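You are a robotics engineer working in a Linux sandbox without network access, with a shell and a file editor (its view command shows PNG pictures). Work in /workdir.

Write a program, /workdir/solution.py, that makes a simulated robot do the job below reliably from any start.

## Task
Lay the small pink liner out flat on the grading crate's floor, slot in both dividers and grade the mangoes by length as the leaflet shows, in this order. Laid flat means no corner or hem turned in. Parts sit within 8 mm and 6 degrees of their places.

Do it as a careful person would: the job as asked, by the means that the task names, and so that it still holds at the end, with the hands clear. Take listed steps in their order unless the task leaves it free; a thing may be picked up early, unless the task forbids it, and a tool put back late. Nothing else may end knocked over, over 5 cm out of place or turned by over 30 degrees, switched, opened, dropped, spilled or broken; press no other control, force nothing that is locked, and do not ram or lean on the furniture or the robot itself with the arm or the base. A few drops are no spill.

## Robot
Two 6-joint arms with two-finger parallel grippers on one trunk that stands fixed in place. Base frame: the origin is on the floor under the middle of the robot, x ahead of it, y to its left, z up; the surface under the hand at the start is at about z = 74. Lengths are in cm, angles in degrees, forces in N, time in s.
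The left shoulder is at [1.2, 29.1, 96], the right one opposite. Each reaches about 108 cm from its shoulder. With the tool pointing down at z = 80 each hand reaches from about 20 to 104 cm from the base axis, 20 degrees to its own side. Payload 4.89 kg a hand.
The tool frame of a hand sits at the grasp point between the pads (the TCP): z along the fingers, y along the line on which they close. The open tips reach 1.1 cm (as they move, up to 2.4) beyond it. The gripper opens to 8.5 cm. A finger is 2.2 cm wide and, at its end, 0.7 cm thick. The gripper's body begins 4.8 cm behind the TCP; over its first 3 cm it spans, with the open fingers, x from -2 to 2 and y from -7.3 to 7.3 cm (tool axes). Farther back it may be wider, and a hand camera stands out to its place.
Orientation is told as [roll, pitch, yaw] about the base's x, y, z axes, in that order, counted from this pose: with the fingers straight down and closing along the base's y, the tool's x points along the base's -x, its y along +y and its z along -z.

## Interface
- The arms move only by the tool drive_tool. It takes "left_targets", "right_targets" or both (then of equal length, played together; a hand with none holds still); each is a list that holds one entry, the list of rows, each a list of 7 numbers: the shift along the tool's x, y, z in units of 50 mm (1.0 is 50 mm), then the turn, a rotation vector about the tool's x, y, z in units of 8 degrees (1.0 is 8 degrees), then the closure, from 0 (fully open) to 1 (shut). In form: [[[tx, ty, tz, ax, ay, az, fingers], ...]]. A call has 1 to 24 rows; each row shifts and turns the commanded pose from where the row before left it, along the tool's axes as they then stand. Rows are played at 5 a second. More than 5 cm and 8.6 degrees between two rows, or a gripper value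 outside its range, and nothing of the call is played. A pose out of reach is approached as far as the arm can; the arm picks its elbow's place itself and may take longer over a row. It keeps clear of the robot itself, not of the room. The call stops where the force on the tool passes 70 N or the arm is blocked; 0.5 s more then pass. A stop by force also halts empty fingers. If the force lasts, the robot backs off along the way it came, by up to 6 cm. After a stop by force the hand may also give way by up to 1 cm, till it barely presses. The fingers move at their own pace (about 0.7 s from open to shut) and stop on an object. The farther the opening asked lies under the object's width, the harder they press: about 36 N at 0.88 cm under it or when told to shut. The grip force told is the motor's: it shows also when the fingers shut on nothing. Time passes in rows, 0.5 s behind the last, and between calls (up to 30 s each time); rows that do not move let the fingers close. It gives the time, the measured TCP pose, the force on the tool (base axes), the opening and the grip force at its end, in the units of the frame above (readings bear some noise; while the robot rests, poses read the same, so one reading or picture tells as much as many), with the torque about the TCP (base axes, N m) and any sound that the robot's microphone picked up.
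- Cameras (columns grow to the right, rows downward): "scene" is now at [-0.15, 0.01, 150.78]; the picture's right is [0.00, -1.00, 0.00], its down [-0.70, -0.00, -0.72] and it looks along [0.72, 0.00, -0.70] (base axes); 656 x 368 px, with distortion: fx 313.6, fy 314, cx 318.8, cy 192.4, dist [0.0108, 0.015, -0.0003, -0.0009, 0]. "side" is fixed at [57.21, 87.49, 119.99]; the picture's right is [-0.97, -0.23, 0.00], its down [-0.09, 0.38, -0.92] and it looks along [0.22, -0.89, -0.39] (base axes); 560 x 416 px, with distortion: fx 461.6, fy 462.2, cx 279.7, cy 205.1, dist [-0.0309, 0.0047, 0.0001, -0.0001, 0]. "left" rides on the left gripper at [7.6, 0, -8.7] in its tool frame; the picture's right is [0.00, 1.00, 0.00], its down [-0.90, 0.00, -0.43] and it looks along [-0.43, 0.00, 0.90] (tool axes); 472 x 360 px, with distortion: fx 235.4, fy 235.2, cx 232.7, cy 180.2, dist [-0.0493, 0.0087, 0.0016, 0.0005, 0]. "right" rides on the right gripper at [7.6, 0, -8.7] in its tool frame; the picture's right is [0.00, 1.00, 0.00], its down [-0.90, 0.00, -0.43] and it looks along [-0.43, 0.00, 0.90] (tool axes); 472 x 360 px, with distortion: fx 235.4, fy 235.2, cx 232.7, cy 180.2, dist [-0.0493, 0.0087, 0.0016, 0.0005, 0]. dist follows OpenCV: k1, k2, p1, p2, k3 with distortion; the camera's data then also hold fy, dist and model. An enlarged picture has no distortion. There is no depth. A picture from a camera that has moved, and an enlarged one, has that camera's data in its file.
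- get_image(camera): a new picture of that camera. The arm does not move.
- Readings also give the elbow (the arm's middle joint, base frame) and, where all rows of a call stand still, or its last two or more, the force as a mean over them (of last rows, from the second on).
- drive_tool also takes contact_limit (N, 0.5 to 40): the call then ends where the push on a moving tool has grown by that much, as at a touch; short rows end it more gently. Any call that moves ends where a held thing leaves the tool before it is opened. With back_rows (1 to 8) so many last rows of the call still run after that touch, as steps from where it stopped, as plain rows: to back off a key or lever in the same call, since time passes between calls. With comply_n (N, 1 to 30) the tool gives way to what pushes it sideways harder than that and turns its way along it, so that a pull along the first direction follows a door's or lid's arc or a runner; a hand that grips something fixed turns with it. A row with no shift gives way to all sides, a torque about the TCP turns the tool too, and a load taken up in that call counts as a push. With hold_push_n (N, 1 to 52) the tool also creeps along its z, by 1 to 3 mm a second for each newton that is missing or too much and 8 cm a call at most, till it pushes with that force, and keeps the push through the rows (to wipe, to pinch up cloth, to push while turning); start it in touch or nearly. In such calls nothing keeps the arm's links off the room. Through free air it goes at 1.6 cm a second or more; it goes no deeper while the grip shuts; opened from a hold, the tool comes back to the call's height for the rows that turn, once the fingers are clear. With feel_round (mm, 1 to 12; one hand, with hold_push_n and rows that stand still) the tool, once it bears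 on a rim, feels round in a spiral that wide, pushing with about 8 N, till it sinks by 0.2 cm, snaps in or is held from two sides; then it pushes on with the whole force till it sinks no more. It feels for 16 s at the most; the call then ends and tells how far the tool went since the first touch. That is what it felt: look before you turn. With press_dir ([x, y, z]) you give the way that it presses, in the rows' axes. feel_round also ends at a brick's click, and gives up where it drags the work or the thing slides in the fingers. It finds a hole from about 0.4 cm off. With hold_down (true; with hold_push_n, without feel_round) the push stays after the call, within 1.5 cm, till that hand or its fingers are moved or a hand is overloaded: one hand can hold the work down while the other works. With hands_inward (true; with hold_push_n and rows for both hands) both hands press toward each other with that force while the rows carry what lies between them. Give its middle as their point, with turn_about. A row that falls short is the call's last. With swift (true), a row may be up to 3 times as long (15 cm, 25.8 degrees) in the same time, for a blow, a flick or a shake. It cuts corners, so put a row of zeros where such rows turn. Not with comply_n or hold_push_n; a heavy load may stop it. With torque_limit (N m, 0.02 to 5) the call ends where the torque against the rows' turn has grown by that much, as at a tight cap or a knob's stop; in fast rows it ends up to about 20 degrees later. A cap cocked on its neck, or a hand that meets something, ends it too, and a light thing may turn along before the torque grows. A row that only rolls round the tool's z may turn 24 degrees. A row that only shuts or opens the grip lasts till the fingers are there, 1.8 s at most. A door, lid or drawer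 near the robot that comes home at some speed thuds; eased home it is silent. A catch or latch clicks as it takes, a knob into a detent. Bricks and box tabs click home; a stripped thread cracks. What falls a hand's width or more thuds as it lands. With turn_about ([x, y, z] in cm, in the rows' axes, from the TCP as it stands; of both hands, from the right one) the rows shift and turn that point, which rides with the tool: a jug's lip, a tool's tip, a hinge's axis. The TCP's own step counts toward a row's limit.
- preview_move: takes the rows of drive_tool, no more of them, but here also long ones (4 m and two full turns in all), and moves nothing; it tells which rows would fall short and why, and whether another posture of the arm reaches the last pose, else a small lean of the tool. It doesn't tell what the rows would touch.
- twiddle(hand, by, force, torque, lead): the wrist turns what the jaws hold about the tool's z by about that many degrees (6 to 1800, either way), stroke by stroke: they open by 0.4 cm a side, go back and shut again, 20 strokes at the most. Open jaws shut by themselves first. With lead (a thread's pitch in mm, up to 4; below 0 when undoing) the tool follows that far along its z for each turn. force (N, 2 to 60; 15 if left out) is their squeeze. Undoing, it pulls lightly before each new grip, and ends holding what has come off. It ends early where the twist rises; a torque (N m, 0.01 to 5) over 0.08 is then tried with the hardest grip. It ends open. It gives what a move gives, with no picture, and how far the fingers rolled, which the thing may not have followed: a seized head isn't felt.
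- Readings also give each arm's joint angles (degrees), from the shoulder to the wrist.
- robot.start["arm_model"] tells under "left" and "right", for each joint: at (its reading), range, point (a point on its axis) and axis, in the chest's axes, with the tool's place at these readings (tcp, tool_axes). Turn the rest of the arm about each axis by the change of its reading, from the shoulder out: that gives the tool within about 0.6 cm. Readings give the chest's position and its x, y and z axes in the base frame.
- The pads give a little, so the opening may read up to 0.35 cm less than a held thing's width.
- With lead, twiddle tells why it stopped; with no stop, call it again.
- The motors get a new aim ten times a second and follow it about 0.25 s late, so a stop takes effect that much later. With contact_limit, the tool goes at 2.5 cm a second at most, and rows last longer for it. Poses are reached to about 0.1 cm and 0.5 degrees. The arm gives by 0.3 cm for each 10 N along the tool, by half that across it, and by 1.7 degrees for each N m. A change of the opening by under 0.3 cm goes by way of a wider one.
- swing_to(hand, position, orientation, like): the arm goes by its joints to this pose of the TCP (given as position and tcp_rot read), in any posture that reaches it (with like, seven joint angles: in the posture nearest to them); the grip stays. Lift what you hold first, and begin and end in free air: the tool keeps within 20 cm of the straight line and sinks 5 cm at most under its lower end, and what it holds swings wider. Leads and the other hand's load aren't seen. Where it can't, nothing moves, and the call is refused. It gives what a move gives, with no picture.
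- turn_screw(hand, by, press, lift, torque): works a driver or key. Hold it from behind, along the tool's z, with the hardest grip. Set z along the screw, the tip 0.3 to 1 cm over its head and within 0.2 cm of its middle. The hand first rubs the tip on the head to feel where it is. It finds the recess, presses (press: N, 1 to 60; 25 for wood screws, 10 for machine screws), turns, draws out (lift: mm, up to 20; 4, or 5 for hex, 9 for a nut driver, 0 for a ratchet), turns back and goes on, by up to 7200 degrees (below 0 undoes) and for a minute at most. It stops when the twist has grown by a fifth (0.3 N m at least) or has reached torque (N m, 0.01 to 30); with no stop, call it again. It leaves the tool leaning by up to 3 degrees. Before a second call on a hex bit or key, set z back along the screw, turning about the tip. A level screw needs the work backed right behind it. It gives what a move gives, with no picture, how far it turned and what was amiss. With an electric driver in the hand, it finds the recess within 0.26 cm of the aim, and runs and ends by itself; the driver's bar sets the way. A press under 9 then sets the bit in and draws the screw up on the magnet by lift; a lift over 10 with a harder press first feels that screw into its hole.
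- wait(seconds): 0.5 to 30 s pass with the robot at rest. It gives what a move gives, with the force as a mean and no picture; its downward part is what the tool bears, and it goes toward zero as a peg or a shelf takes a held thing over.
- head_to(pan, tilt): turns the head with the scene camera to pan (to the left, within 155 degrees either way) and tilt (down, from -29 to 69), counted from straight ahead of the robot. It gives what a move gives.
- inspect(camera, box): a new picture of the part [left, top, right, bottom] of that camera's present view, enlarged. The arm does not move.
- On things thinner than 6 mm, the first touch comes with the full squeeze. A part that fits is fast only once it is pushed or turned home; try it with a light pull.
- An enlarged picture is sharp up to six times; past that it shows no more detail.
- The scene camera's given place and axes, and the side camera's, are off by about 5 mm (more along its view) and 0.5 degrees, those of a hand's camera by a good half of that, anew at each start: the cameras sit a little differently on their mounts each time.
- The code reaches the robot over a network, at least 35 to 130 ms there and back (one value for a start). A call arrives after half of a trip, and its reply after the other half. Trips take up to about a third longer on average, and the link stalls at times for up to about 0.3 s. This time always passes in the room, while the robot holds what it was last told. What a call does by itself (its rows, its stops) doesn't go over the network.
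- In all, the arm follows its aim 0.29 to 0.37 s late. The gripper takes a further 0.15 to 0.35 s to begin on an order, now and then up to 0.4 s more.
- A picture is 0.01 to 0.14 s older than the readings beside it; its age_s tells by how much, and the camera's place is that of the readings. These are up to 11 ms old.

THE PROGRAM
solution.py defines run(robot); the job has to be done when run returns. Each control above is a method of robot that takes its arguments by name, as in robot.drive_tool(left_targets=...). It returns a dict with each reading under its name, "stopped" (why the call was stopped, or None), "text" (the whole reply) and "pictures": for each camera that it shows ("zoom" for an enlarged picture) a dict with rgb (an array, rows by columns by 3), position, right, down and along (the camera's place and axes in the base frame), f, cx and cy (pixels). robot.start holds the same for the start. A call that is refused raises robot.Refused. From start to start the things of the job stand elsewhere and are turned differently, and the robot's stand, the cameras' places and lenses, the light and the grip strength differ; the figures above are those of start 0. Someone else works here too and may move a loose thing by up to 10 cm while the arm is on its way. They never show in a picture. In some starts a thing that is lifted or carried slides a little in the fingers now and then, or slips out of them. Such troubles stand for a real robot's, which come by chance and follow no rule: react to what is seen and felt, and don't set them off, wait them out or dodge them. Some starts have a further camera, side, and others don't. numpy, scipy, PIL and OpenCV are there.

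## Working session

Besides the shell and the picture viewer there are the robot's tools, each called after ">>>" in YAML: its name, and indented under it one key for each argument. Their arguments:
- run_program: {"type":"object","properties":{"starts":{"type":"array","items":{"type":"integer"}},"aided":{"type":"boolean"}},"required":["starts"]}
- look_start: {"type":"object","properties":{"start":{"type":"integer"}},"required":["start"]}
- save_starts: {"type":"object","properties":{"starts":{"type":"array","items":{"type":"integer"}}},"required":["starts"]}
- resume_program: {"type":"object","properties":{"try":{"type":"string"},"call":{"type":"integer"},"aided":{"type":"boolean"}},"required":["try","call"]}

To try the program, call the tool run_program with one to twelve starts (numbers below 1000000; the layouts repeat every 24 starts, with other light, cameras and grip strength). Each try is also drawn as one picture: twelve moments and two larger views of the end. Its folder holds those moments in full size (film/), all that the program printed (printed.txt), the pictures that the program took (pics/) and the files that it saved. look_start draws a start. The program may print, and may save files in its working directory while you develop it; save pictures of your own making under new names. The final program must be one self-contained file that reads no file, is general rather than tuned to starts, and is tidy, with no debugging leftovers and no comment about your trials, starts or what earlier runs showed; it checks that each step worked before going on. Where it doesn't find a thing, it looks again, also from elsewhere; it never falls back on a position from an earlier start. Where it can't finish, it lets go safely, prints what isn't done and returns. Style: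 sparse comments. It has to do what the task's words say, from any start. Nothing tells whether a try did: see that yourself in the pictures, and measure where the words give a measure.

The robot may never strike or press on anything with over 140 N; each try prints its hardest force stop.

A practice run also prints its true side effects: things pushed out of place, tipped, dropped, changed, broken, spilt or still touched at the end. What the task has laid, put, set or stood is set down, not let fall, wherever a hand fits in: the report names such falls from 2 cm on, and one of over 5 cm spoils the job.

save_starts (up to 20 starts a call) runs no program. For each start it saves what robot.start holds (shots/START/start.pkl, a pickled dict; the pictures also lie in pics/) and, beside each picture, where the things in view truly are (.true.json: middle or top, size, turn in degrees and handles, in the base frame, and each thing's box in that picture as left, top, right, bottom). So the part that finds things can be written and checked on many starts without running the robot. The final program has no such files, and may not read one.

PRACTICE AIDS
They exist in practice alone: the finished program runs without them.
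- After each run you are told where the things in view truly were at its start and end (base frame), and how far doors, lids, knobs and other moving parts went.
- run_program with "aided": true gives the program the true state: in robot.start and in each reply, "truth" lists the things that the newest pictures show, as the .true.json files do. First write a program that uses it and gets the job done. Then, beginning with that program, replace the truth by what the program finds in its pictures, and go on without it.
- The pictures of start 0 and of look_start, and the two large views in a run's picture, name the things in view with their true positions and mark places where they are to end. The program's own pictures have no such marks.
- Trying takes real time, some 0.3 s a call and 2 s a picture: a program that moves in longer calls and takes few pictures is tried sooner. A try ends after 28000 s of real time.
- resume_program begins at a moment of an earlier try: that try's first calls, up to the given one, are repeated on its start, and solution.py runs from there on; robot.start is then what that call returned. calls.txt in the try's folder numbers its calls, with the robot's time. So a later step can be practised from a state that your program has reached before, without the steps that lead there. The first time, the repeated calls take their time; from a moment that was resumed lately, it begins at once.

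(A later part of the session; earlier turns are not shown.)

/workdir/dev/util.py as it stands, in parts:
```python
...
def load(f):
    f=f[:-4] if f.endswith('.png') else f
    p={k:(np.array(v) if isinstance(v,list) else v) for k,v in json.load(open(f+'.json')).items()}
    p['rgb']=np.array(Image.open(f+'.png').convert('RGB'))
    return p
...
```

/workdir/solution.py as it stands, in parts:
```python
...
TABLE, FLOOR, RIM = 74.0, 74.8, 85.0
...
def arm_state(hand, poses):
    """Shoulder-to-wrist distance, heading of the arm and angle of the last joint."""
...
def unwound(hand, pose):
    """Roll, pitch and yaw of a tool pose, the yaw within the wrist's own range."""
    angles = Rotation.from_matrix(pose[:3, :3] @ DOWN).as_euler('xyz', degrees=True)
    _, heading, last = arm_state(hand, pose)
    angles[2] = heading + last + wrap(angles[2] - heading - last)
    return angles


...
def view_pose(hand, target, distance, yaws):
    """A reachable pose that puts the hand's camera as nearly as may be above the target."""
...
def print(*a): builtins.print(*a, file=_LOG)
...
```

>>> run_program:
  starts: [1,4,6,7,13,16,9,2,11,19]
  aided: true

```text
start 1: the program ran to its end; ended at 651 s after 298 calls; force stops 0; side effects: none; picture: runs/023_start1/film.png
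truly, at the start (base frame, cm): small pink liner middle [80.0, 30.5, 74.1], its own corners [[63.9, 19.5, 74.0], [96.9, 20.7, 74.0], [96.1, 41.5, 74.0], [63.1, 40.4, 74.0]], 100% lying open; grading crate's floor top [79.0, -13.0, 74.8], turned -90.0 degrees; crate divider middle [79.8, 15.9, 79.1], turned -13.0 degrees; crate divider middle [78.9, 12.4, 79.1], turned -13.0 degrees; long netted mango middle [70.4, -39.9, 76.5], turned 4.0 degrees; long netted mango middle [97.5, -49.7, 76.5], turned 178.0 degrees; long netted mango middle [80.3, -57.8, 76.5], turned -3.0 degrees; medium netted mango middle [84.2, -38.0, 76.3], turned 178.0 degrees; medium netted mango middle [68.3, -48.8, 76.3], turned -4.0 degrees; medium netted mango middle [98.3, -59.4, 76.3], turned -6.0 degrees; short netted mango middle [100.9, -32.8, 76.1], turned 27.0 degrees; short netted mango middle [84.1, -46.9, 76.1], turned -158.0 degrees; short netted mango middle [66.6, -57.1, 76.1], turned 170.0 degrees; divider holder middle [79.3, 14.1, 75.1], turned -13.0 degrees; grading crate middle [79.0, -13.0, 79.5], turned -90.0 degrees
truly, at the end (base frame, cm): small pink liner middle [79.8, -13.1, 74.8], its own corners [[69.7, 3.6, 74.8], [68.9, -29.3, 74.8], [89.8, -29.9, 74.8], [90.6, 3.1, 74.8]], 100% lying open; grading crate's floor top [79.0, -13.0, 74.8], turned -90.0 degrees; crate divider middle [79.2, -20.9, 79.5], turned 0.0 degrees; crate divider middle [79.2, -9.1, 79.5], turned 0.0 degrees; long netted mango middle [79.2, -2.1, 77.3], turned -90.0 degrees; long netted mango middle [86.7, -2.1, 77.3], turned -90.0 degrees; long netted mango middle [71.5, -2.2, 77.3], turned -91.0 degrees; medium netted mango middle [79.1, -15.0, 77.1], turned -90.0 degrees; medium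 netted mango middle [71.4, -15.0, 77.1], turned -90.0 degrees; medium netted mango middle [86.7, -15.0, 77.1], turned -90.0 degrees; short netted mango middle [79.0, -25.9, 76.9], turned -90.0 degrees; short netted mango middle [86.7, -26.0, 76.9], turned -90.0 degrees; short netted mango middle [71.4, -25.9, 76.9], turned -90.0 degrees

start 4: the program ran to its end; ended at 29 s after 15 calls; force stops 0; side effects: none; picture: runs/023_start4/film.png
truly, at the start (base frame, cm): small pink liner middle [85.0, 40.5, 74.1], its own corners [[68.9, 29.5, 74.0], [101.8, 30.7, 74.0], [101.1, 51.5, 74.0], [68.1, 50.4, 74.0]], 100% lying open; grading crate's floor top [84.0, -3.0, 74.8], turned -90.0 degrees; crate divider middle [80.6, 25.9, 79.1], turned -3.0 degrees; crate divider middle [80.4, 22.3, 79.1], turned -3.0 degrees; long netted mango middle [73.3, -30.2, 76.5], turned 3.0 degrees; long netted mango middle [98.8, -39.2, 76.5], turned 178.0 degrees; long netted mango middle [85.5, -50.9, 76.5], turned -17.0 degrees; medium netted mango middle [89.5, -30.9, 76.3], turned 179.0 degrees; medium netted mango middle [73.3, -38.8, 76.3], turned -4.0 degrees; medium netted mango middle [102.6, -50.8, 76.3], turned 25.0 degrees; short netted mango middle [102.9, -29.6, 76.1], turned -15.0 degrees; short netted mango middle [86.2, -41.5, 76.1], turned -180.0 degrees; short netted mango middle [72.1, -46.9, 76.1], turned -180.0 degrees; divider holder middle [80.5, 24.1, 75.1], turned -3.0 degrees; grading crate middle [84.0, -3.0, 79.5], turned -90.0 degrees
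truly, at the end (base frame, cm): small pink liner middle [85.0, 40.5, 74.1], its own corners [[68.9, 29.5, 74.0], [101.8, 30.7, 74.0], [101.1, 51.5, 74.0], [68.1, 50.4, 74.0]], 100% lying open; grading crate's floor top [84.0, -3.0, 74.8], turned -90.0 degrees; crate divider middle [80.6, 25.9, 79.1], turned -3.0 degrees; crate divider middle [80.4, 22.3, 79.1], turned -3.0 degrees; long netted mango middle [73.3, -30.2, 76.5], turned 3.0 degrees; long netted mango middle [98.8, -39.2, 76.5], turned 178.0 degrees; long netted mango middle [85.5, -50.9, 76.5], turned -17.0 degrees; medium netted mango middle [89.5, -30.9, 76.3], turned 179.0 degrees; medium netted mango middle [73.3, -38.8, 76.3], turned -4.0 degrees; medium netted mango middle [102.6, -50.8, 76.3], turned 25.0 degrees; short netted mango middle [102.9, -29.6, 76.1], turned -15.0 degrees; short netted mango middle [86.2, -41.5, 76.1], turned -180.0 degrees; short netted mango middle [72.1, -46.9, 76.1], turned -180.0 degrees; divider holder middle [80.5, 24.1, 75.1], turned -3.0 degrees

start 6: the program ran to its end; ended at 672 s after 305 calls; force stops 0; side effects: none; picture: runs/023_start6/film.png
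truly, at the start (base frame, cm): small pink liner middle [85.0, 35.5, 74.1], its own corners [[68.9, 24.5, 74.0], [101.9, 25.6, 74.0], [101.1, 46.5, 74.0], [68.2, 45.4, 74.0]], 100% lying open; grading crate's floor top [84.0, -8.0, 74.8], turned -90.0 degrees; crate divider middle [86.9, 21.8, 79.1], turned -6.0 degrees; crate divider middle [86.5, 18.2, 79.1], turned -6.0 degrees; long netted mango middle [74.2, -34.4, 76.5], turned 3.0 degrees; long netted mango middle [98.9, -43.9, 76.5], turned -176.0 degrees; long netted mango middle [85.4, -55.4, 76.5], turned 0.0 degrees; medium netted mango middle [89.5, -34.3, 76.3], turned 175.0 degrees; medium netted mango middle [74.1, -44.3, 76.3], turned -3.0 degrees; medium netted mango middle [102.0, -54.8, 76.3], turned -10.0 degrees; short netted mango middle [108.6, -28.1, 76.1], turned -21.0 degrees; short netted mango middle [86.4, -42.6, 76.1], turned -174.0 degrees; short netted mango middle [70.9, -54.2, 76.1], turned 170.0 degrees; grading crate middle [84.0, -8.0, 79.5], turned -90.0 degrees
truly, at the end (base frame, cm): small pink liner middle [83.0, -8.0, 74.8], its own corners [[72.6, 8.5, 74.8], [72.4, -24.5, 74.8], [93.4, -24.6, 74.8], [93.5, 8.4, 74.8]], 100% lying open; grading crate's floor top [84.0, -8.1, 74.8], turned -90.0 degrees; crate divider middle [84.0, -15.9, 79.5], turned 0.0 degrees; crate divider middle [84.0, -4.1, 79.5], turned 0.0 degrees; long netted mango middle [84.0, 2.7, 77.3], turned -90.0 degrees; long netted mango middle [76.2, 2.7, 77.3], turned -90.0 degrees; long netted mango middle [91.6, 2.7, 77.3], turned -91.0 degrees; medium netted mango middle [91.6, -10.4, 77.1], turned -90.0 degrees; medium netted mango middle [76.6, -10.1, 77.1], turned -89.0 degrees; medium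 netted mango middle [83.9, -9.9, 77.1], turned -90.0 degrees; short netted mango middle [108.6, -28.1, 76.1], turned -21.0 degrees; short netted mango middle [91.7, -20.9, 76.9], turned -90.0 degrees; short netted mango middle [76.6, -20.7, 76.9], turned -90.0 degrees

start 7: the program ran to its end; ended at 386 s after 183 calls; force stops 0; side effects: none; picture: runs/023_start7/film.png
truly, at the start (base frame, cm): small pink liner middle [80.0, 30.5, 74.1], its own corners [[63.9, 19.5, 74.0], [96.9, 20.7, 74.0], [96.1, 41.5, 74.0], [63.1, 40.4, 74.0]], 100% lying open; grading crate's floor top [79.0, -13.0, 74.8], turned -90.0 degrees; crate divider middle [90.6, 16.1, 79.1], turned 3.0 degrees; crate divider middle [90.8, 12.5, 79.1], turned 3.0 degrees; long netted mango middle [70.9, -38.4, 76.5], turned 3.0 degrees; long netted mango middle [93.1, -48.4, 76.5], turned -179.0 degrees; long netted mango middle [81.1, -60.0, 76.5], turned 4.0 degrees; medium netted mango middle [85.0, -39.7, 76.3], turned 178.0 degrees; medium netted mango middle [68.2, -48.0, 76.3], turned -6.0 degrees; medium netted mango middle [101.9, -59.4, 76.3], turned -3.0 degrees; short netted mango middle [99.6, -36.1, 76.1], turned 2.0 degrees; short netted mango middle [79.6, -49.3, 76.1], turned -180.0 degrees; short netted mango middle [65.5, -57.0, 76.1], turned 178.0 degrees; grading crate middle [79.0, -13.0, 79.5], turned -90.0 degrees; divider holder middle [90.7, 14.3, 75.1], turned 3.0 degrees
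truly, at the end (base frame, cm): small pink liner middle [79.1, -13.0, 74.9], its own corners [[69.0, 3.6, 74.8], [68.4, -29.4, 74.8], [89.4, -29.7, 74.8], [89.6, 3.4, 74.8]], 100% lying open; grading crate's floor top [79.0, -13.0, 74.8], turned -90.0 degrees; crate divider middle [79.0, -20.9, 79.5], turned 0.0 degrees; crate divider middle [78.9, -9.1, 79.5], turned 0.0 degrees; long netted mango middle [79.0, -1.8, 77.3], turned -90.0 degrees; long netted mango middle [71.9, -2.2, 77.3], turned -90.0 degrees; long netted mango middle [86.6, -2.4, 77.3], turned -89.0 degrees; medium netted mango middle [85.0, -39.7, 76.3], turned 178.0 degrees; medium netted mango middle [68.2, -48.0, 76.3], turned -6.0 degrees; medium netted mango middle [101.9, -59.4, 76.3], turned -3.0 degrees; short netted mango middle [99.6, -36.1, 76.1], turned 2.0 degrees; short netted mango middle [79.6, -49.3, 76.1], turned -180.0 degrees; short netted mango middle [65.5, -57.0, 76.1], turned 178.0 degrees

start 13: the program ran to its end; ended at 577 s after 268 calls; force stops 0; side effects: grade medium1 broken; picture: runs/023_start13/film.png
truly, at the start (base frame, cm): small pink liner middle [80.0, 30.5, 74.1], its own corners [[63.9, 19.5, 74.0], [96.9, 20.7, 74.0], [96.1, 41.5, 74.0], [63.1, 40.4, 74.0]], 100% lying open; grading crate's floor top [80.1, -18.0, 74.8], turned -5.0 degrees; crate divider middle [86.7, 12.2, 79.1], turned -11.0 degrees; crate divider middle [86.0, 8.7, 79.1], turned -11.0 degrees; long netted mango middle [69.2, -39.8, 76.5], turned 3.0 degrees; long netted mango middle [95.0, -48.9, 76.5], turned -177.0 degrees; long netted mango middle [80.0, -58.9, 76.5], turned 3.0 degrees; medium netted mango middle [83.6, -39.7, 76.3], turned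 180.0 degrees; medium netted mango middle [67.0, -47.7, 76.3], turned 3.0 degrees; medium netted mango middle [94.5, -59.4, 76.3], turned 25.0 degrees; short netted mango middle [102.2, -40.1, 76.1], turned -7.0 degrees; short netted mango middle [82.2, -48.0, 76.1], turned -164.0 degrees; short netted mango middle [66.4, -57.1, 76.1], turned 170.0 degrees; grading crate middle [80.1, -18.0, 79.5], turned -5.0 degrees; divider holder middle [86.4, 10.4, 75.1], turned -11.0 degrees
truly, at the end (base frame, cm): small pink liner middle [80.0, -18.1, 74.9], its own corners [[62.5, -26.8, 74.8], [95.2, -30.1, 74.8], [97.5, -9.3, 74.8], [64.7, -6.0, 74.8]], 100% lying open; grading crate's floor top [80.1, -17.8, 74.8], turned -5.0 degrees; crate divider middle [87.9, -18.6, 79.5], turned -95.0 degrees; crate divider middle [76.2, -17.6, 79.5], turned -95.0 degrees; long netted mango middle [69.4, -17.0, 77.3], turned -5.0 degrees; long netted mango middle [70.1, -9.1, 77.4], turned -6.0 degrees; long netted mango middle [68.8, -24.3, 77.3], turned -4.0 degrees; medium netted mango middle [82.2, -18.0, 77.1], turned -5.0 degrees; medium netted mango middle [81.3, -25.4, 77.1], turned -7.0 degrees; medium netted mango middle [83.1, -11.1, 77.1], turned -5.0 degrees; short netted mango middle [102.2, -40.1, 76.1], turned -7.0 degrees; short netted mango middle [82.2, -48.0, 76.1], turned -164.0 degrees; short netted mango middle [66.4, -57.1, 76.1], turned 170.0 degrees

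start 16: the program ran to its end; ended at 19 s after 10 calls; force stops 0; side effects: none; picture: runs/023_start16/film.png
truly, at the start (base frame, cm): small pink liner middle [80.0, 40.5, 74.1], its own corners [[63.9, 29.5, 74.0], [96.8, 30.7, 74.0], [96.1, 51.5, 74.0], [63.1, 50.4, 74.0]], 100% lying open; grading crate's floor top [80.1, -4.1, 74.8], turned -179.0 degrees; crate divider middle [76.3, 18.9, 79.1], turned 9.0 degrees; crate divider middle [76.8, 15.3, 79.1], turned 9.0 degrees; long netted mango middle [69.2, -27.8, 76.5], turned 24.0 degrees; long netted mango middle [96.2, -39.5, 76.5], turned 176.0 degrees; long netted mango middle [80.3, -47.8, 76.5], turned -3.0 degrees; medium netted mango middle [83.6, -28.6, 76.3], turned 173.0 degrees; medium netted mango middle [67.9, -38.3, 76.3], turned -3.0 degrees; medium netted mango middle [98.0, -51.4, 76.3], turned 8.0 degrees; short netted mango middle [102.2, -28.0, 76.1], turned -33.0 degrees; short netted mango middle [80.1, -38.0, 76.1], turned 178.0 degrees; short netted mango middle [65.1, -49.0, 76.1], turned 175.0 degrees; divider holder middle [76.5, 17.1, 75.1], turned 9.0 degrees; grading crate middle [80.1, -4.1, 79.5], turned -179.0 degrees
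truly, at the end (base frame, cm): small pink liner middle [80.0, 40.5, 74.1], its own corners [[63.9, 29.5, 74.0], [96.8, 30.7, 74.0], [96.1, 51.5, 74.0], [63.1, 50.4, 74.0]], 100% lying open; grading crate's floor top [80.1, -4.1, 74.8], turned -179.0 degrees; crate divider middle [76.3, 18.9, 79.1], turned 9.0 degrees; crate divider middle [76.8, 15.3, 79.1], turned 9.0 degrees; long netted mango middle [69.2, -27.8, 76.5], turned 24.0 degrees; long netted mango middle [96.2, -39.5, 76.5], turned 176.0 degrees; long netted mango middle [80.3, -47.8, 76.5], turned -3.0 degrees; medium netted mango middle [83.6, -28.6, 76.3], turned 173.0 degrees; medium netted mango middle [67.9, -38.3, 76.3], turned -3.0 degrees; medium netted mango middle [98.0, -51.4, 76.3], turned 8.0 degrees; short netted mango middle [102.2, -28.0, 76.1], turned -33.0 degrees; short netted mango middle [80.1, -38.0, 76.1], turned 178.0 degrees; short netted mango middle [65.1, -49.0, 76.1], turned 175.0 degrees; divider holder middle [76.5, 17.1, 75.1], turned 9.0 degrees

start 9: the program ran to its end; ended at 32 s after 17 calls; force stops 0; side effects: none; picture: runs/023_start9/film.png
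truly, at the start (base frame, cm): small pink liner middle [85.0, 40.5, 74.1], its own corners [[68.9, 29.5, 74.0], [101.9, 30.6, 74.0], [101.1, 51.5, 74.0], [68.2, 50.4, 74.0]], 100% lying open; grading crate's floor top [84.0, -3.0, 74.8], turned -90.0 degrees; crate divider middle [88.6, 26.7, 79.1], turned 7.0 degrees; crate divider middle [89.1, 23.1, 79.1], turned 7.0 degrees; long netted mango middle [74.8, -29.4, 76.5], turned -13.0 degrees; long netted mango middle [98.0, -39.0, 76.5], turned -176.0 degrees; long netted mango middle [85.8, -50.3, 76.5], turned 3.0 degrees; medium netted mango middle [88.9, -29.8, 76.3], turned 175.0 degrees; medium netted mango middle [73.7, -38.8, 76.3], turned 0.0 degrees; medium netted mango middle [105.9, -48.8, 76.3], turned -24.0 degrees; short netted mango middle [104.6, -30.8, 76.1], turned -6.0 degrees; short netted mango middle [85.0, -38.8, 76.1], turned -176.0 degrees; short netted mango middle [72.2, -50.3, 76.1], turned -178.0 degrees; grading crate middle [84.0, -3.0, 79.5], turned -90.0 degrees
truly, at the end (base frame, cm): small pink liner middle [85.0, 40.5, 74.1], its own corners [[68.9, 29.5, 74.0], [101.9, 30.6, 74.0], [101.1, 51.5, 74.0], [68.2, 50.4, 74.0]], 100% lying open; grading crate's floor top [84.0, -3.0, 74.8], turned -90.0 degrees; crate divider middle [88.6, 26.7, 79.1], turned 7.0 degrees; crate divider middle [89.1, 23.1, 79.1], turned 7.0 degrees; long netted mango middle [74.8, -29.4, 76.5], turned -13.0 degrees; long netted mango middle [98.0, -39.0, 76.5], turned -176.0 degrees; long netted mango middle [85.8, -50.3, 76.5], turned 3.0 degrees; medium netted mango middle [88.9, -29.8, 76.3], turned 175.0 degrees; medium netted mango middle [73.7, -38.8, 76.3], turned 0.0 degrees; medium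 netted mango middle [105.9, -48.8, 76.3], turned -24.0 degrees; short netted mango middle [104.6, -30.8, 76.1], turned -6.0 degrees; short netted mango middle [85.0, -38.8, 76.1], turned -176.0 degrees; short netted mango middle [72.2, -50.3, 76.1], turned -178.0 degrees

start 2: the program ran to its end; ended at 29 s after 15 calls; force stops 0; side effects: none; picture: runs/023_start2/film.png
truly, at the start (base frame, cm): small pink liner middle [85.0, 40.5, 74.1], its own corners [[68.9, 29.5, 74.0], [101.8, 30.7, 74.0], [101.1, 51.5, 74.0], [68.1, 50.4, 74.0]], 100% lying open; grading crate's floor top [84.0, -3.0, 74.8], turned -90.0 degrees; crate divider middle [79.5, 24.7, 79.1], turned -3.0 degrees; crate divider middle [79.3, 21.1, 79.1], turned -3.0 degrees; long netted mango middle [74.9, -29.1, 76.5], turned -1.0 degrees; long netted mango middle [98.8, -39.2, 76.5], turned 178.0 degrees; long netted mango middle [85.8, -50.1, 76.5], turned 5.0 degrees; medium netted mango middle [89.1, -29.1, 76.3], turned 173.0 degrees; medium netted mango middle [73.2, -37.9, 76.3], turned -2.0 degrees; medium netted mango middle [100.4, -47.3, 76.3], turned 3.0 degrees; short netted mango middle [107.6, -26.9, 76.1], turned 22.0 degrees; short netted mango middle [85.2, -38.0, 76.1], turned -165.0 degrees; short netted mango middle [71.4, -46.8, 76.1], turned -161.0 degrees
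truly, at the end (base frame, cm): small pink liner middle [85.0, 40.5, 74.1], its own corners [[68.9, 29.5, 74.0], [101.8, 30.7, 74.0], [101.1, 51.5, 74.0], [68.1, 50.4, 74.0]], 100% lying open; grading crate's floor top [84.0, -3.0, 74.8], turned -90.0 degrees; crate divider middle [79.5, 24.7, 79.1], turned -3.0 degrees; crate divider middle [79.3, 21.1, 79.1], turned -3.0 degrees; long netted mango middle [74.9, -29.1, 76.5], turned -1.0 degrees; long netted mango middle [98.8, -39.2, 76.5], turned 178.0 degrees; long netted mango middle [85.8, -50.1, 76.5], turned 5.0 degrees; medium netted mango middle [89.1, -29.1, 76.3], turned 173.0 degrees; medium netted mango middle [73.2, -37.9, 76.3], turned -2.0 degrees; medium netted mango middle [100.4, -47.3, 76.3], turned 3.0 degrees; short netted mango middle [107.6, -26.9, 76.1], turned 22.0 degrees; short netted mango middle [85.2, -38.0, 76.1], turned -165.0 degrees; short netted mango middle [71.4, -46.8, 76.1], turned -161.0 degrees; divider holder middle [79.4, 22.9, 75.1], turned -3.0 degrees

start 11: the program ran to its end; ended at 279 s after 130 calls; force stops 0; side effects: none; picture: runs/023_start11/film.png
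truly, at the start (base frame, cm): small pink liner middle [85.0, 35.5, 74.1], its own corners [[68.9, 24.5, 74.0], [101.9, 25.6, 74.0], [101.1, 46.5, 74.0], [68.2, 45.4, 74.0]], 100% lying open; grading crate's floor top [84.0, -8.0, 74.8], turned -90.0 degrees; crate divider middle [91.5, 20.3, 79.1], turned -8.0 degrees; crate divider middle [91.0, 16.7, 79.1], turned -8.0 degrees; long netted mango middle [74.7, -34.2, 76.5], turned 3.0 degrees; long netted mango middle [98.8, -44.2, 76.5], turned 178.0 degrees; long netted mango middle [85.8, -55.6, 76.5], turned -12.0 degrees; medium netted mango middle [90.0, -33.6, 76.3], turned 179.0 degrees; medium netted mango middle [71.1, -42.1, 76.3], turned -5.0 degrees; medium netted mango middle [103.0, -55.9, 76.3], turned -13.0 degrees; short netted mango middle [105.3, -33.4, 76.1], turned -21.0 degrees; short netted mango middle [83.8, -44.2, 76.1], turned 175.0 degrees; short netted mango middle [72.1, -51.1, 76.1], turned -161.0 degrees; grading crate middle [84.0, -8.0, 79.5], turned -90.0 degrees
truly, at the end (base frame, cm): small pink liner middle [83.8, -8.0, 74.9], its own corners [[73.2, 8.4, 75.0], [73.5, -24.6, 74.8], [94.5, -24.3, 74.8], [93.9, 8.7, 74.9]], 100% lying open; grading crate's floor top [84.0, -8.0, 74.8], turned -90.0 degrees; crate divider middle [84.0, -16.0, 79.5], turned 0.0 degrees; crate divider middle [83.8, -4.1, 79.5], turned 0.0 degrees; long netted mango middle [74.7, -34.2, 76.5], turned 3.0 degrees; long netted mango middle [76.5, 2.9, 77.3], turned -90.0 degrees; long netted mango middle [91.6, 2.9, 77.3], turned -89.0 degrees; medium netted mango middle [90.0, -33.6, 76.3], turned 179.0 degrees; medium netted mango middle [71.1, -42.1, 76.3], turned -5.0 degrees; medium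 netted mango middle [103.0, -55.9, 76.3], turned -13.0 degrees; short netted mango middle [105.3, -33.4, 76.1], turned -21.0 degrees; short netted mango middle [83.8, -44.2, 76.1], turned 175.0 degrees; short netted mango middle [72.1, -51.1, 76.1], turned -161.0 degrees

start 19: the program ran to its end; ended at 335 s after 158 calls; force stops 0; side effects: none; picture: runs/023_start19/film.png
truly, at the start (base frame, cm): small pink liner middle [80.0, 30.5, 74.1], its own corners [[63.9, 19.5, 74.0], [96.9, 20.7, 74.0], [96.1, 41.5, 74.0], [63.1, 40.4, 74.0]], 100% lying open; grading crate's floor top [79.0, -13.0, 74.8], turned -90.0 degrees; crate divider middle [74.4, 17.0, 79.1], turned -3.0 degrees; crate divider middle [74.3, 13.4, 79.1], turned -3.0 degrees; long netted mango middle [69.7, -40.2, 76.5], turned 2.0 degrees; long netted mango middle [94.5, -49.4, 76.5], turned 176.0 degrees; long netted mango middle [80.1, -59.7, 76.5], turned 2.0 degrees; medium netted mango middle [84.5, -38.9, 76.3], turned -174.0 degrees; medium netted mango middle [69.1, -48.3, 76.3], turned -6.0 degrees; medium netted mango middle [97.1, -58.9, 76.3], turned 22.0 degrees; short netted mango middle [102.4, -39.4, 76.1], turned -5.0 degrees; short netted mango middle [81.1, -50.6, 76.1], turned 173.0 degrees; short netted mango middle [67.4, -59.4, 76.1], turned 178.0 degrees; divider holder middle [74.4, 15.2, 75.1], turned -3.0 degrees; grading crate middle [79.0, -13.0, 79.5], turned -90.0 degrees
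truly, at the end (base frame, cm): small pink liner middle [79.1, -13.2, 74.9], its own corners [[68.8, 3.4, 75.1], [68.4, -29.6, 74.8], [89.4, -29.7, 74.8], [89.6, 3.3, 75.1]], 100% lying open; grading crate's floor top [79.0, -13.1, 74.8], turned -90.0 degrees; crate divider middle [79.0, -20.9, 79.5], turned 0.0 degrees; crate divider middle [79.1, -9.2, 79.5], turned 0.0 degrees; long netted mango middle [78.4, -2.4, 77.3], turned -91.0 degrees; long netted mango middle [71.6, -2.2, 77.3], turned -91.0 degrees; long netted mango middle [86.5, -2.3, 77.3], turned -91.0 degrees; medium netted mango middle [84.5, -38.9, 76.3], turned -174.0 degrees; medium netted mango middle [69.1, -48.3, 76.3], turned -6.0 degrees; medium netted mango middle [97.1, -58.9, 76.3], turned 22.0 degrees; short netted mango middle [102.4, -39.4, 76.1], turned -5.0 degrees; short netted mango middle [81.1, -50.6, 76.1], turned 173.0 degrees; short netted mango middle [67.4, -59.4, 76.1], turned 178.0 degrees; divider holder middle [74.4, 15.2, 75.1], turned -3.0 degrees
```

```bash
cd /workdir; for s in 4 16 9 2; do echo "== $s"; tail -2 runs/023_start$s/log.txt; done; for s in 1 6; do echo "== $s"; grep -v '^divider \[' runs/023_start$s/log.txt | tail -n +3| cut -c1-150 | grep -v -e take | head -$([ $s = 1 ] && echo 50 || echo 6); done; for s in 6 7 13 11 19; do echo "== $s"; tail -$([ $s = 13 ] && echo 26 || echo 10) runs/023_start$s/log.txt | cut -c1-130; done
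```

```text
== 4
Not done: the arm was held up on its way to look
== 16
Not done: a place to look from is out of reach
== 9
Not done: the arm was held up on its way to look
== 2
Not done: the arm was held up on its way to look
== 1
liner [[52.8, 20.4, 73.7], [85.8, 20.0, 74.0], [86.0, 40.9, 74.0], [53.0, 41.2, 73.8]] 74.6 1.0
liner [[68.4, 2.8, 74.8], [69.1, -30.2, 74.8], [90.0, -29.7, 74.8], [89.1, 3.3, 75.6]] 75.8 1.0
liner [[68.9, 3.5, 74.8], [68.5, -29.5, 74.8], [89.4, -29.7, 74.8], [89.6, 3.3, 75.6]] 75.9 1.0
divider grip 0.38
divider left 0.5434151267677475 [-0.2, 0.5, 1.7]
divider grip 0.4
divider left 0.27239676943753494 [-0.4, 0.4, 1.0]
long [ 80.3 -57.8] -0.41 right [  0. -20.  -0.] -> [-10.8  -7.5  77.4]
 put 0.34 5.28 [0.3, -0.1, -0.6]
 now [-10.8  -7.5  77.3] -1.0 5 crate [ 79. -13.]
long [ 97.5 -49.7] -0.58 right [ -6. -20. 180.] -> [-10.8   7.7  77.4]
 put 0.27 5.34 [0.5, 0.7, 0.5]
 now [-10.8   7.7  77.3] 0.0 5 crate [ 79. -13.]
long [ 70.4 -39.9] -0.48 right [ 0.  4. -0.] -> [-10.8   0.1  77.4]
 put 0.27 5.32 [0.5, 0.2, 0.3]
 now [-10.9   0.2  77.3] 0.0 5 crate [ 79. -13.]
medium [ 68.3 -48.8] -0.41 right [  0. -20.  -0.] -> [ 2.  -7.5 77.1]
 put 0.32 4.92 [-0.7, -0.5, 2.2]
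 now [ 1.9 -8.  77.1] 0.0 14 crate [ 79. -13.]
medium [ 71.  -14.9] -0.58 right [  0.  20. 180.] -> [ 2.  -7.5 77.1]
 put 0.31 4.71 [0.0, 0.8, -1.0]
 now [ 2.  -7.6 77.1] 0.0 17 crate [ 79. -13.]
medium [ 98.3 -59.4] -0.72 right [-12.   0.  -0.] -> [44.8  1.3 76.3]
 put 0.24 4.87 [0.3, -0.1, 0.8]
 now [44.9  1.2 76.3] 84.0 6 crate [ 79. -13.]
medium [ 80.2 -57.9] -0.41 right [ 0. 20. -0.] -> [ 2.   7.7 77.1]
 put 0.44 4.98 [0.5, -0.6, 1.2]
 now [ 2.   7.7 77.1] 0.0 6 crate [ 79. -13.]
medium [ 84.2 -38. ] -0.99 right [-12.  20. 180.] -> [44.8  1.3 76.3]
 put 0.39 4.99 [-0.1, -1.1, 1.4]
 now [44.8  1.7 76.3] -92.0 6 crate [ 79. -13.]
medium [ 80.7 -57.8] -0.27 right [  0.   0. 180.] -> [ 2.   0.1 77.1]
 put 0.25 4.86 [-0.1, -0.8, 0.5]
 now [ 2.   0.1 77.1] 0.0 6 crate [ 79. -13.]
short [ 66.6 -57.1] -0.4 right [  0.  16. 180.] -> [12.9 -7.5 76.9]
 put 0.31 4.38 [-0.2, -1.1, 0.3]
 now [12.9 -7.6 76.9] 0.0 17 crate [ 79. -13.]
short [ 84.1 -46.9] -0.47 right [  0. -16. 180.] -> [12.9  7.7 76.9]
 put 0.23 4.33 [0.8, -0.7, 0.9]
 now [13.   7.7 76.9] 0.0 16 crate [ 79. -13.]
short [100.9 -32.8] -0.62 right [-12.  -8.   0.] -> [44.8  1.3 76.1]
 put 0.46 4.4 [0.2, 0.2, 0.3]
 now [44.9  1.3 76.1] 28.0 16 crate [ 79. -13.]
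short [ 80.3 -57.9] -0.28 right [ 0.  0. -0.] -> [12.9  0.1 76.9]
 put 0.32 4.41 [-0.7, -1.1, 0.7]
 now [12.9 -0.  76.9] 0.0 17 crate [ 79. -13.]
== 6
liner [[58.0, 25.2, 73.8], [91.0, 25.1, 74.0], [91.0, 46.0, 74.0], [58.0, 46.1, 73.8]] 74.6 1.0
liner [[73.9, 8.9, 74.8], [72.1, -24.1, 74.8], [93.0, -25.2, 74.8], [94.7, 7.8, 74.8]] 75.4 1.0
liner [[73.7, 8.6, 74.8], [73.3, -24.4, 74.8], [94.2, -24.6, 74.8], [94.5, 8.4, 74.8]] 75.3 1.0
divider grip 0.4
divider left 0.2634387974463949 [1.0, 0.0, 3.7]
divider grip 0.4
== 6
short [ 70.9 -54.2] -0.39 right [  0.  16. 180.] -> [12.9 -7.5 76.9]
 take 0.18 4.34 13.0 [-0.4, 0.9, 1.2]
 put 0.25 4.34 [-0.7, -1.1, 0.5]
 now [12.6 -7.4 76.9] 0.0 14 crate [84.  -8.1]
short [ 86.4 -42.6] -0.47 right [  0. -16. 180.] -> [12.9  7.7 76.9]
 take 0.08 4.37 11.3 [0.1, -0.1, 1.4]
 put 0.29 4.37 [0.1, 0.5, 0.4]
 now [12.8  7.7 76.9] 0.0 17 crate [84.  -8.1]
short [108.6 -28.1] -inf right [-24. -24.  -0.] -> [12.9  0.1 76.9]
Not done: no way to bring a short mango to its place
== 7
long [ 70.9 -38.4] -1.07 right [12. 20. -0.] -> [47.   2.1 76.5]
 take 0.21 5.25 13.8 [0.6, -0.2, 3.7]
 put 0.45 5.25 [-0.5, 0.0, -2.1]
 now [47.3  1.2 76.5] 2.0 17 crate [ 79. -13.]
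long [ 80.2 -60.3] -0.56 right [ 0. -4. -0.] -> [-10.8   0.1  77.4]
 take 0.25 5.28 13.2 [-0.5, 0.1, 2.9]
 put 0.38 5.28 [-0.1, 0.1, 0.2]
 now [-11.2   0.   77.3] 0.0 22 crate [ 79. -13.]
long [71.9 -2.2] -inf right [-24. -24.  -0.] -> [-10.8  -7.5  77.4]
Not done: no way to bring a long mango to its place
== 13
long [ 69.2 -39.8] -0.32 right [ 0.  0. -0.] -> [-10.9   0.1  77.4]
 take 0.29 5.21 12.1 [-0.7, -0.4, 1.3]
 put 0.47 5.21 [0.9, 1.2, -1.3]
 now [-10.73  -0.14  77.3 ] 0.0 6 crate [ 80.1 -17.8]
medium [ 67.  -47.7] -0.4 right [  0. -20.  -0.] -> [ 2.  -7.5 77.2]
 take 0.14 4.7 8.8 [0.3, 0.2, -1.7]
 put 0.27 4.7 [-0.1, 0.1, 0.5]
 now [ 1.86 -7.47 77.1 ] -2.0 6 crate [ 80.1 -17.8]
medium [ 94.5 -59.4] -0.68 right [-6.  0. -0.] -> [ 2.   4.2 77.2]
 take 0.15 4.78 11.8 [-0.1, 0.4, 1.8]
 put 0.2 4.78 [0.5, -0.2, 0.4]
 now [ 2.14  4.2  77.1 ] 0.0 6 crate [ 80.1 -17.8]
medium [ 82.6 -13.8] -0.39 right [ 0. 20. -0.] -> [ 2.   7.7 77.2]
 take 0.18 4.88 15.4 [0.9, 0.5, 0.4]
 put 0.2 4.85 [-0.3, 1.2, 0.2]
 now [ 2.16  7.42 77.1 ] 1.0 6 crate [ 80.1 -17.8]
medium [ 83.6 -39.7] -0.31 right [ -6.   0. 180.] -> [ 2.   0.1 77.2]
 take 0.28 4.74 11.0 [0.2, 0.0, 2.5]
 put 0.24 4.74 [-0.4, 0.5, 0.3]
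 now [2.41e+00 1.00e-02 7.71e+01] 1.0 6 crate [ 80.1 -17.8]
medium [ 82.5 -18. ] -0.4 right [ 0.  4. -0.] -> [ 2.   0.1 77.2]
 take 0.05 4.81 12.5 [0.8, -0.3, 2.8]
 put 0.32 4.76 [0.1, -0.4, 0.1]
 now [ 2.11e+00 -2.00e-02  7.71e+01] 0.0 6 crate [ 80.1 -17.8]
medium [ 83.1 -11.1] -inf right [-24. -24.  -0.] -> [ 2.   7.7 77.2]
Not done: no way to bring a medium mango to its place
== 11
divider left 0.3385262175962285 [-0.8, 0.6, 3.6]
divider [84.2 -4.1 79.5] 0.0
long [ 85.8 -55.6] -0.47 right [ 0. 24. -0.] -> [-10.8   7.7  77.4]
 take 0.12 5.19 11.4 [1.2, -0.2, 2.7]
 put 0.41 5.19 [1.2, -0.3, 0.3]
 now [-10.9   7.6  77.3] 1.0 6 crate [84. -8.]
long [ 98.8 -44.2] -0.51 right [-12.  20. 180.] -> [-10.8  -7.5  77.4]
 take 0.07 5.23 12.5 [1.0, 0.6, 2.0]
 put 0.35 5.27 [0.3, -0.1, -1.0]
Not done: the arm was held up on its way to look
== 19
long [ 80.1 -59.7] -0.47 right [ 0. 24. -0.] -> [-10.8   7.7  77.4]
 take 0.18 5.31 13.4 [1.4, -0.6, 2.6]
 put 0.5 5.31 [0.1, 0.3, 0.8]
 now [-10.8   7.5  77.3] -1.0 6 crate [ 79.  -13.1]
long [ 69.7 -40.2] -0.49 right [-6.  0. -0.] -> [-10.8   0.1  77.4]
 take 0.18 5.33 12.8 [-0.4, -0.7, 3.6]
 put 0.52 5.33 [-0.8, -0.8, 0.4]
 now [-10.7  -0.6  77.3] -1.0 15 crate [ 79.  -13.1]
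long [78.4 -2.4] -inf right [-24. -24.  -0.] -> [-10.8   0.1  77.4]
Not done: no way to bring a long mango to its place
```

```bash
cd /workdir; cat runs/023_start4/calls.txt | tr '\n' ';'; ls runs/023_start4/pics | tr '\n' ' '; cat > /tmp/r.py <<'E'
import sys; sys.path.insert(0,'/workdir')
from solution import *
np.set_printoptions(precision=1,suppress=True)
for c in [(84,-3),(84,-8)]:
  m=np.array([*c,FLOOR])
  for h,d,y in [('left',36,0),('left',26,-70),('right',26,-70),('right',26,70),('right',38,0),('right',28,-90),('right',28,90)]:
    try:
        p=view_pose(h,m if d!=28 else m+(0,10.85,2),d,(y,)); print(c,h,d,y,p[:3,3],unwound(h,p),np.round(arm_state(h,p),1))
    except Trouble as e: print(c,h,d,y,'no')
E
python3 /tmp/r.py; python3 - <<'E'
import pickle,numpy as np
np.set_printoptions(precision=1,suppress=True)
for s in (4,11):
    L=pickle.load(open(f'/workdir/runs/023_start{s}/log.pkl','rb'))
    print([(l['tag'],l['camera'],l['tools'][l['camera']][:3,3]) for l in L[-3:] if l['camera']!='scene'])
E
```

```text
1 2.4 s drive_tool;2 4.5 s drive_tool;3 4.6 s get_image;4 4.6 s inspect;5 8.4 s drive_tool;6 8.5 s get_image;7 11.8 s drive_tool;8 11.9 s get_image;9 16.2 s drive_tool;10 20.2 s drive_tool;11 20.2 s get_image;12 22.6 s drive_tool;13 23.9 s drive_tool;14 24.9 s drive_tool;15 28.6 s drive_tool;000_left.json 000_left.png 000_right.json 000_right.png 000_scene.json 000_scene.png 000_side.json 000_side.png 003_scene.json 003_scene.png 004_zoom.json 004_zoom.png 006_left.json 006_left.png 009_left.json 009_left.png 013_right.json 013_right.png (84, -3) left 36 0 [ 84.    0.5 101.4] [-7.4 -3.  -0.5] [ 80.  -17.6  17.3]
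(84, -3) left 26 -70 [82.3 -6.5 91.5] [  9.6  -1.6 -69.3] [ 78.7 -25.5 -44.1]
(84, -3) right 26 -70 [86.  -8.6 91. ] [  0.  10. -70.] [ 78.   11.  -80.9]
(84, -3) right 26 70 [83.7  1.5 91.4] [-6.2  3.4 69.3] [79.8 22.4 47.2]
(84, -3) right 38 0 [ 83.3  -6.3 103.3] [ 6.7 -3.5  0.4] [ 77.8  14.1 -13.8]
(84, -3) right 28 -90 [84.   1.9 94.9] [  0.  10. -90.] [  79.7   18.2 -108.4]
(84, -3) right 28 90 [80.  11.2 95.1] [-12.6   1.7  88.7] [79.4 29.4 60.2]
(84, -8) left 36 0 [ 83.   -3.5 101.2] [-9.6 -5.2 -0.4] [ 79.5 -20.   19.7]
(84, -8) left 26 -70 [ 81.7 -10.8  91.6] [ 10.8  -4.4 -69.5] [ 79.3 -28.  -41.6]
(84, -8) right 26 -70 [ 86.  -13.6  91. ] [  0.  10. -70.] [ 76.5   7.7 -77.5]
(84, -8) right 26 70 [84.5 -3.1 91.3] [-4.4  5.8 69.4] [79.6 19.6 49.9]
(84, -8) right 38 0 [ 84.5 -10.4 103.4] [ 4.8 -1.   0.4] [ 78.9  11.6 -11.2]
(84, -8) right 28 -90 [84.  -3.1 94.9] [  0.  10. -90.] [  77.6   15.  -105.2]
(84, -8) right 28 90 [80.7  6.9 95.1] [-10.4   3.9  88.7] [78.7 26.9 62.7]
[('cal', 'left', array([ 84.1,   0.5, 101.2])), ('cal', 'left', array([82.3, -6.6, 91.8])), ('cal', 'right', array([86.1, -8.5, 91.2]))]
[('mango', 'right', array([ 99.4, -44.3,  91.9])), ('near', 'right', array([ 98.4, -47.6,  86.2])), ('held', 'right', array([76.9,  2.6, 92. ]))]
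```

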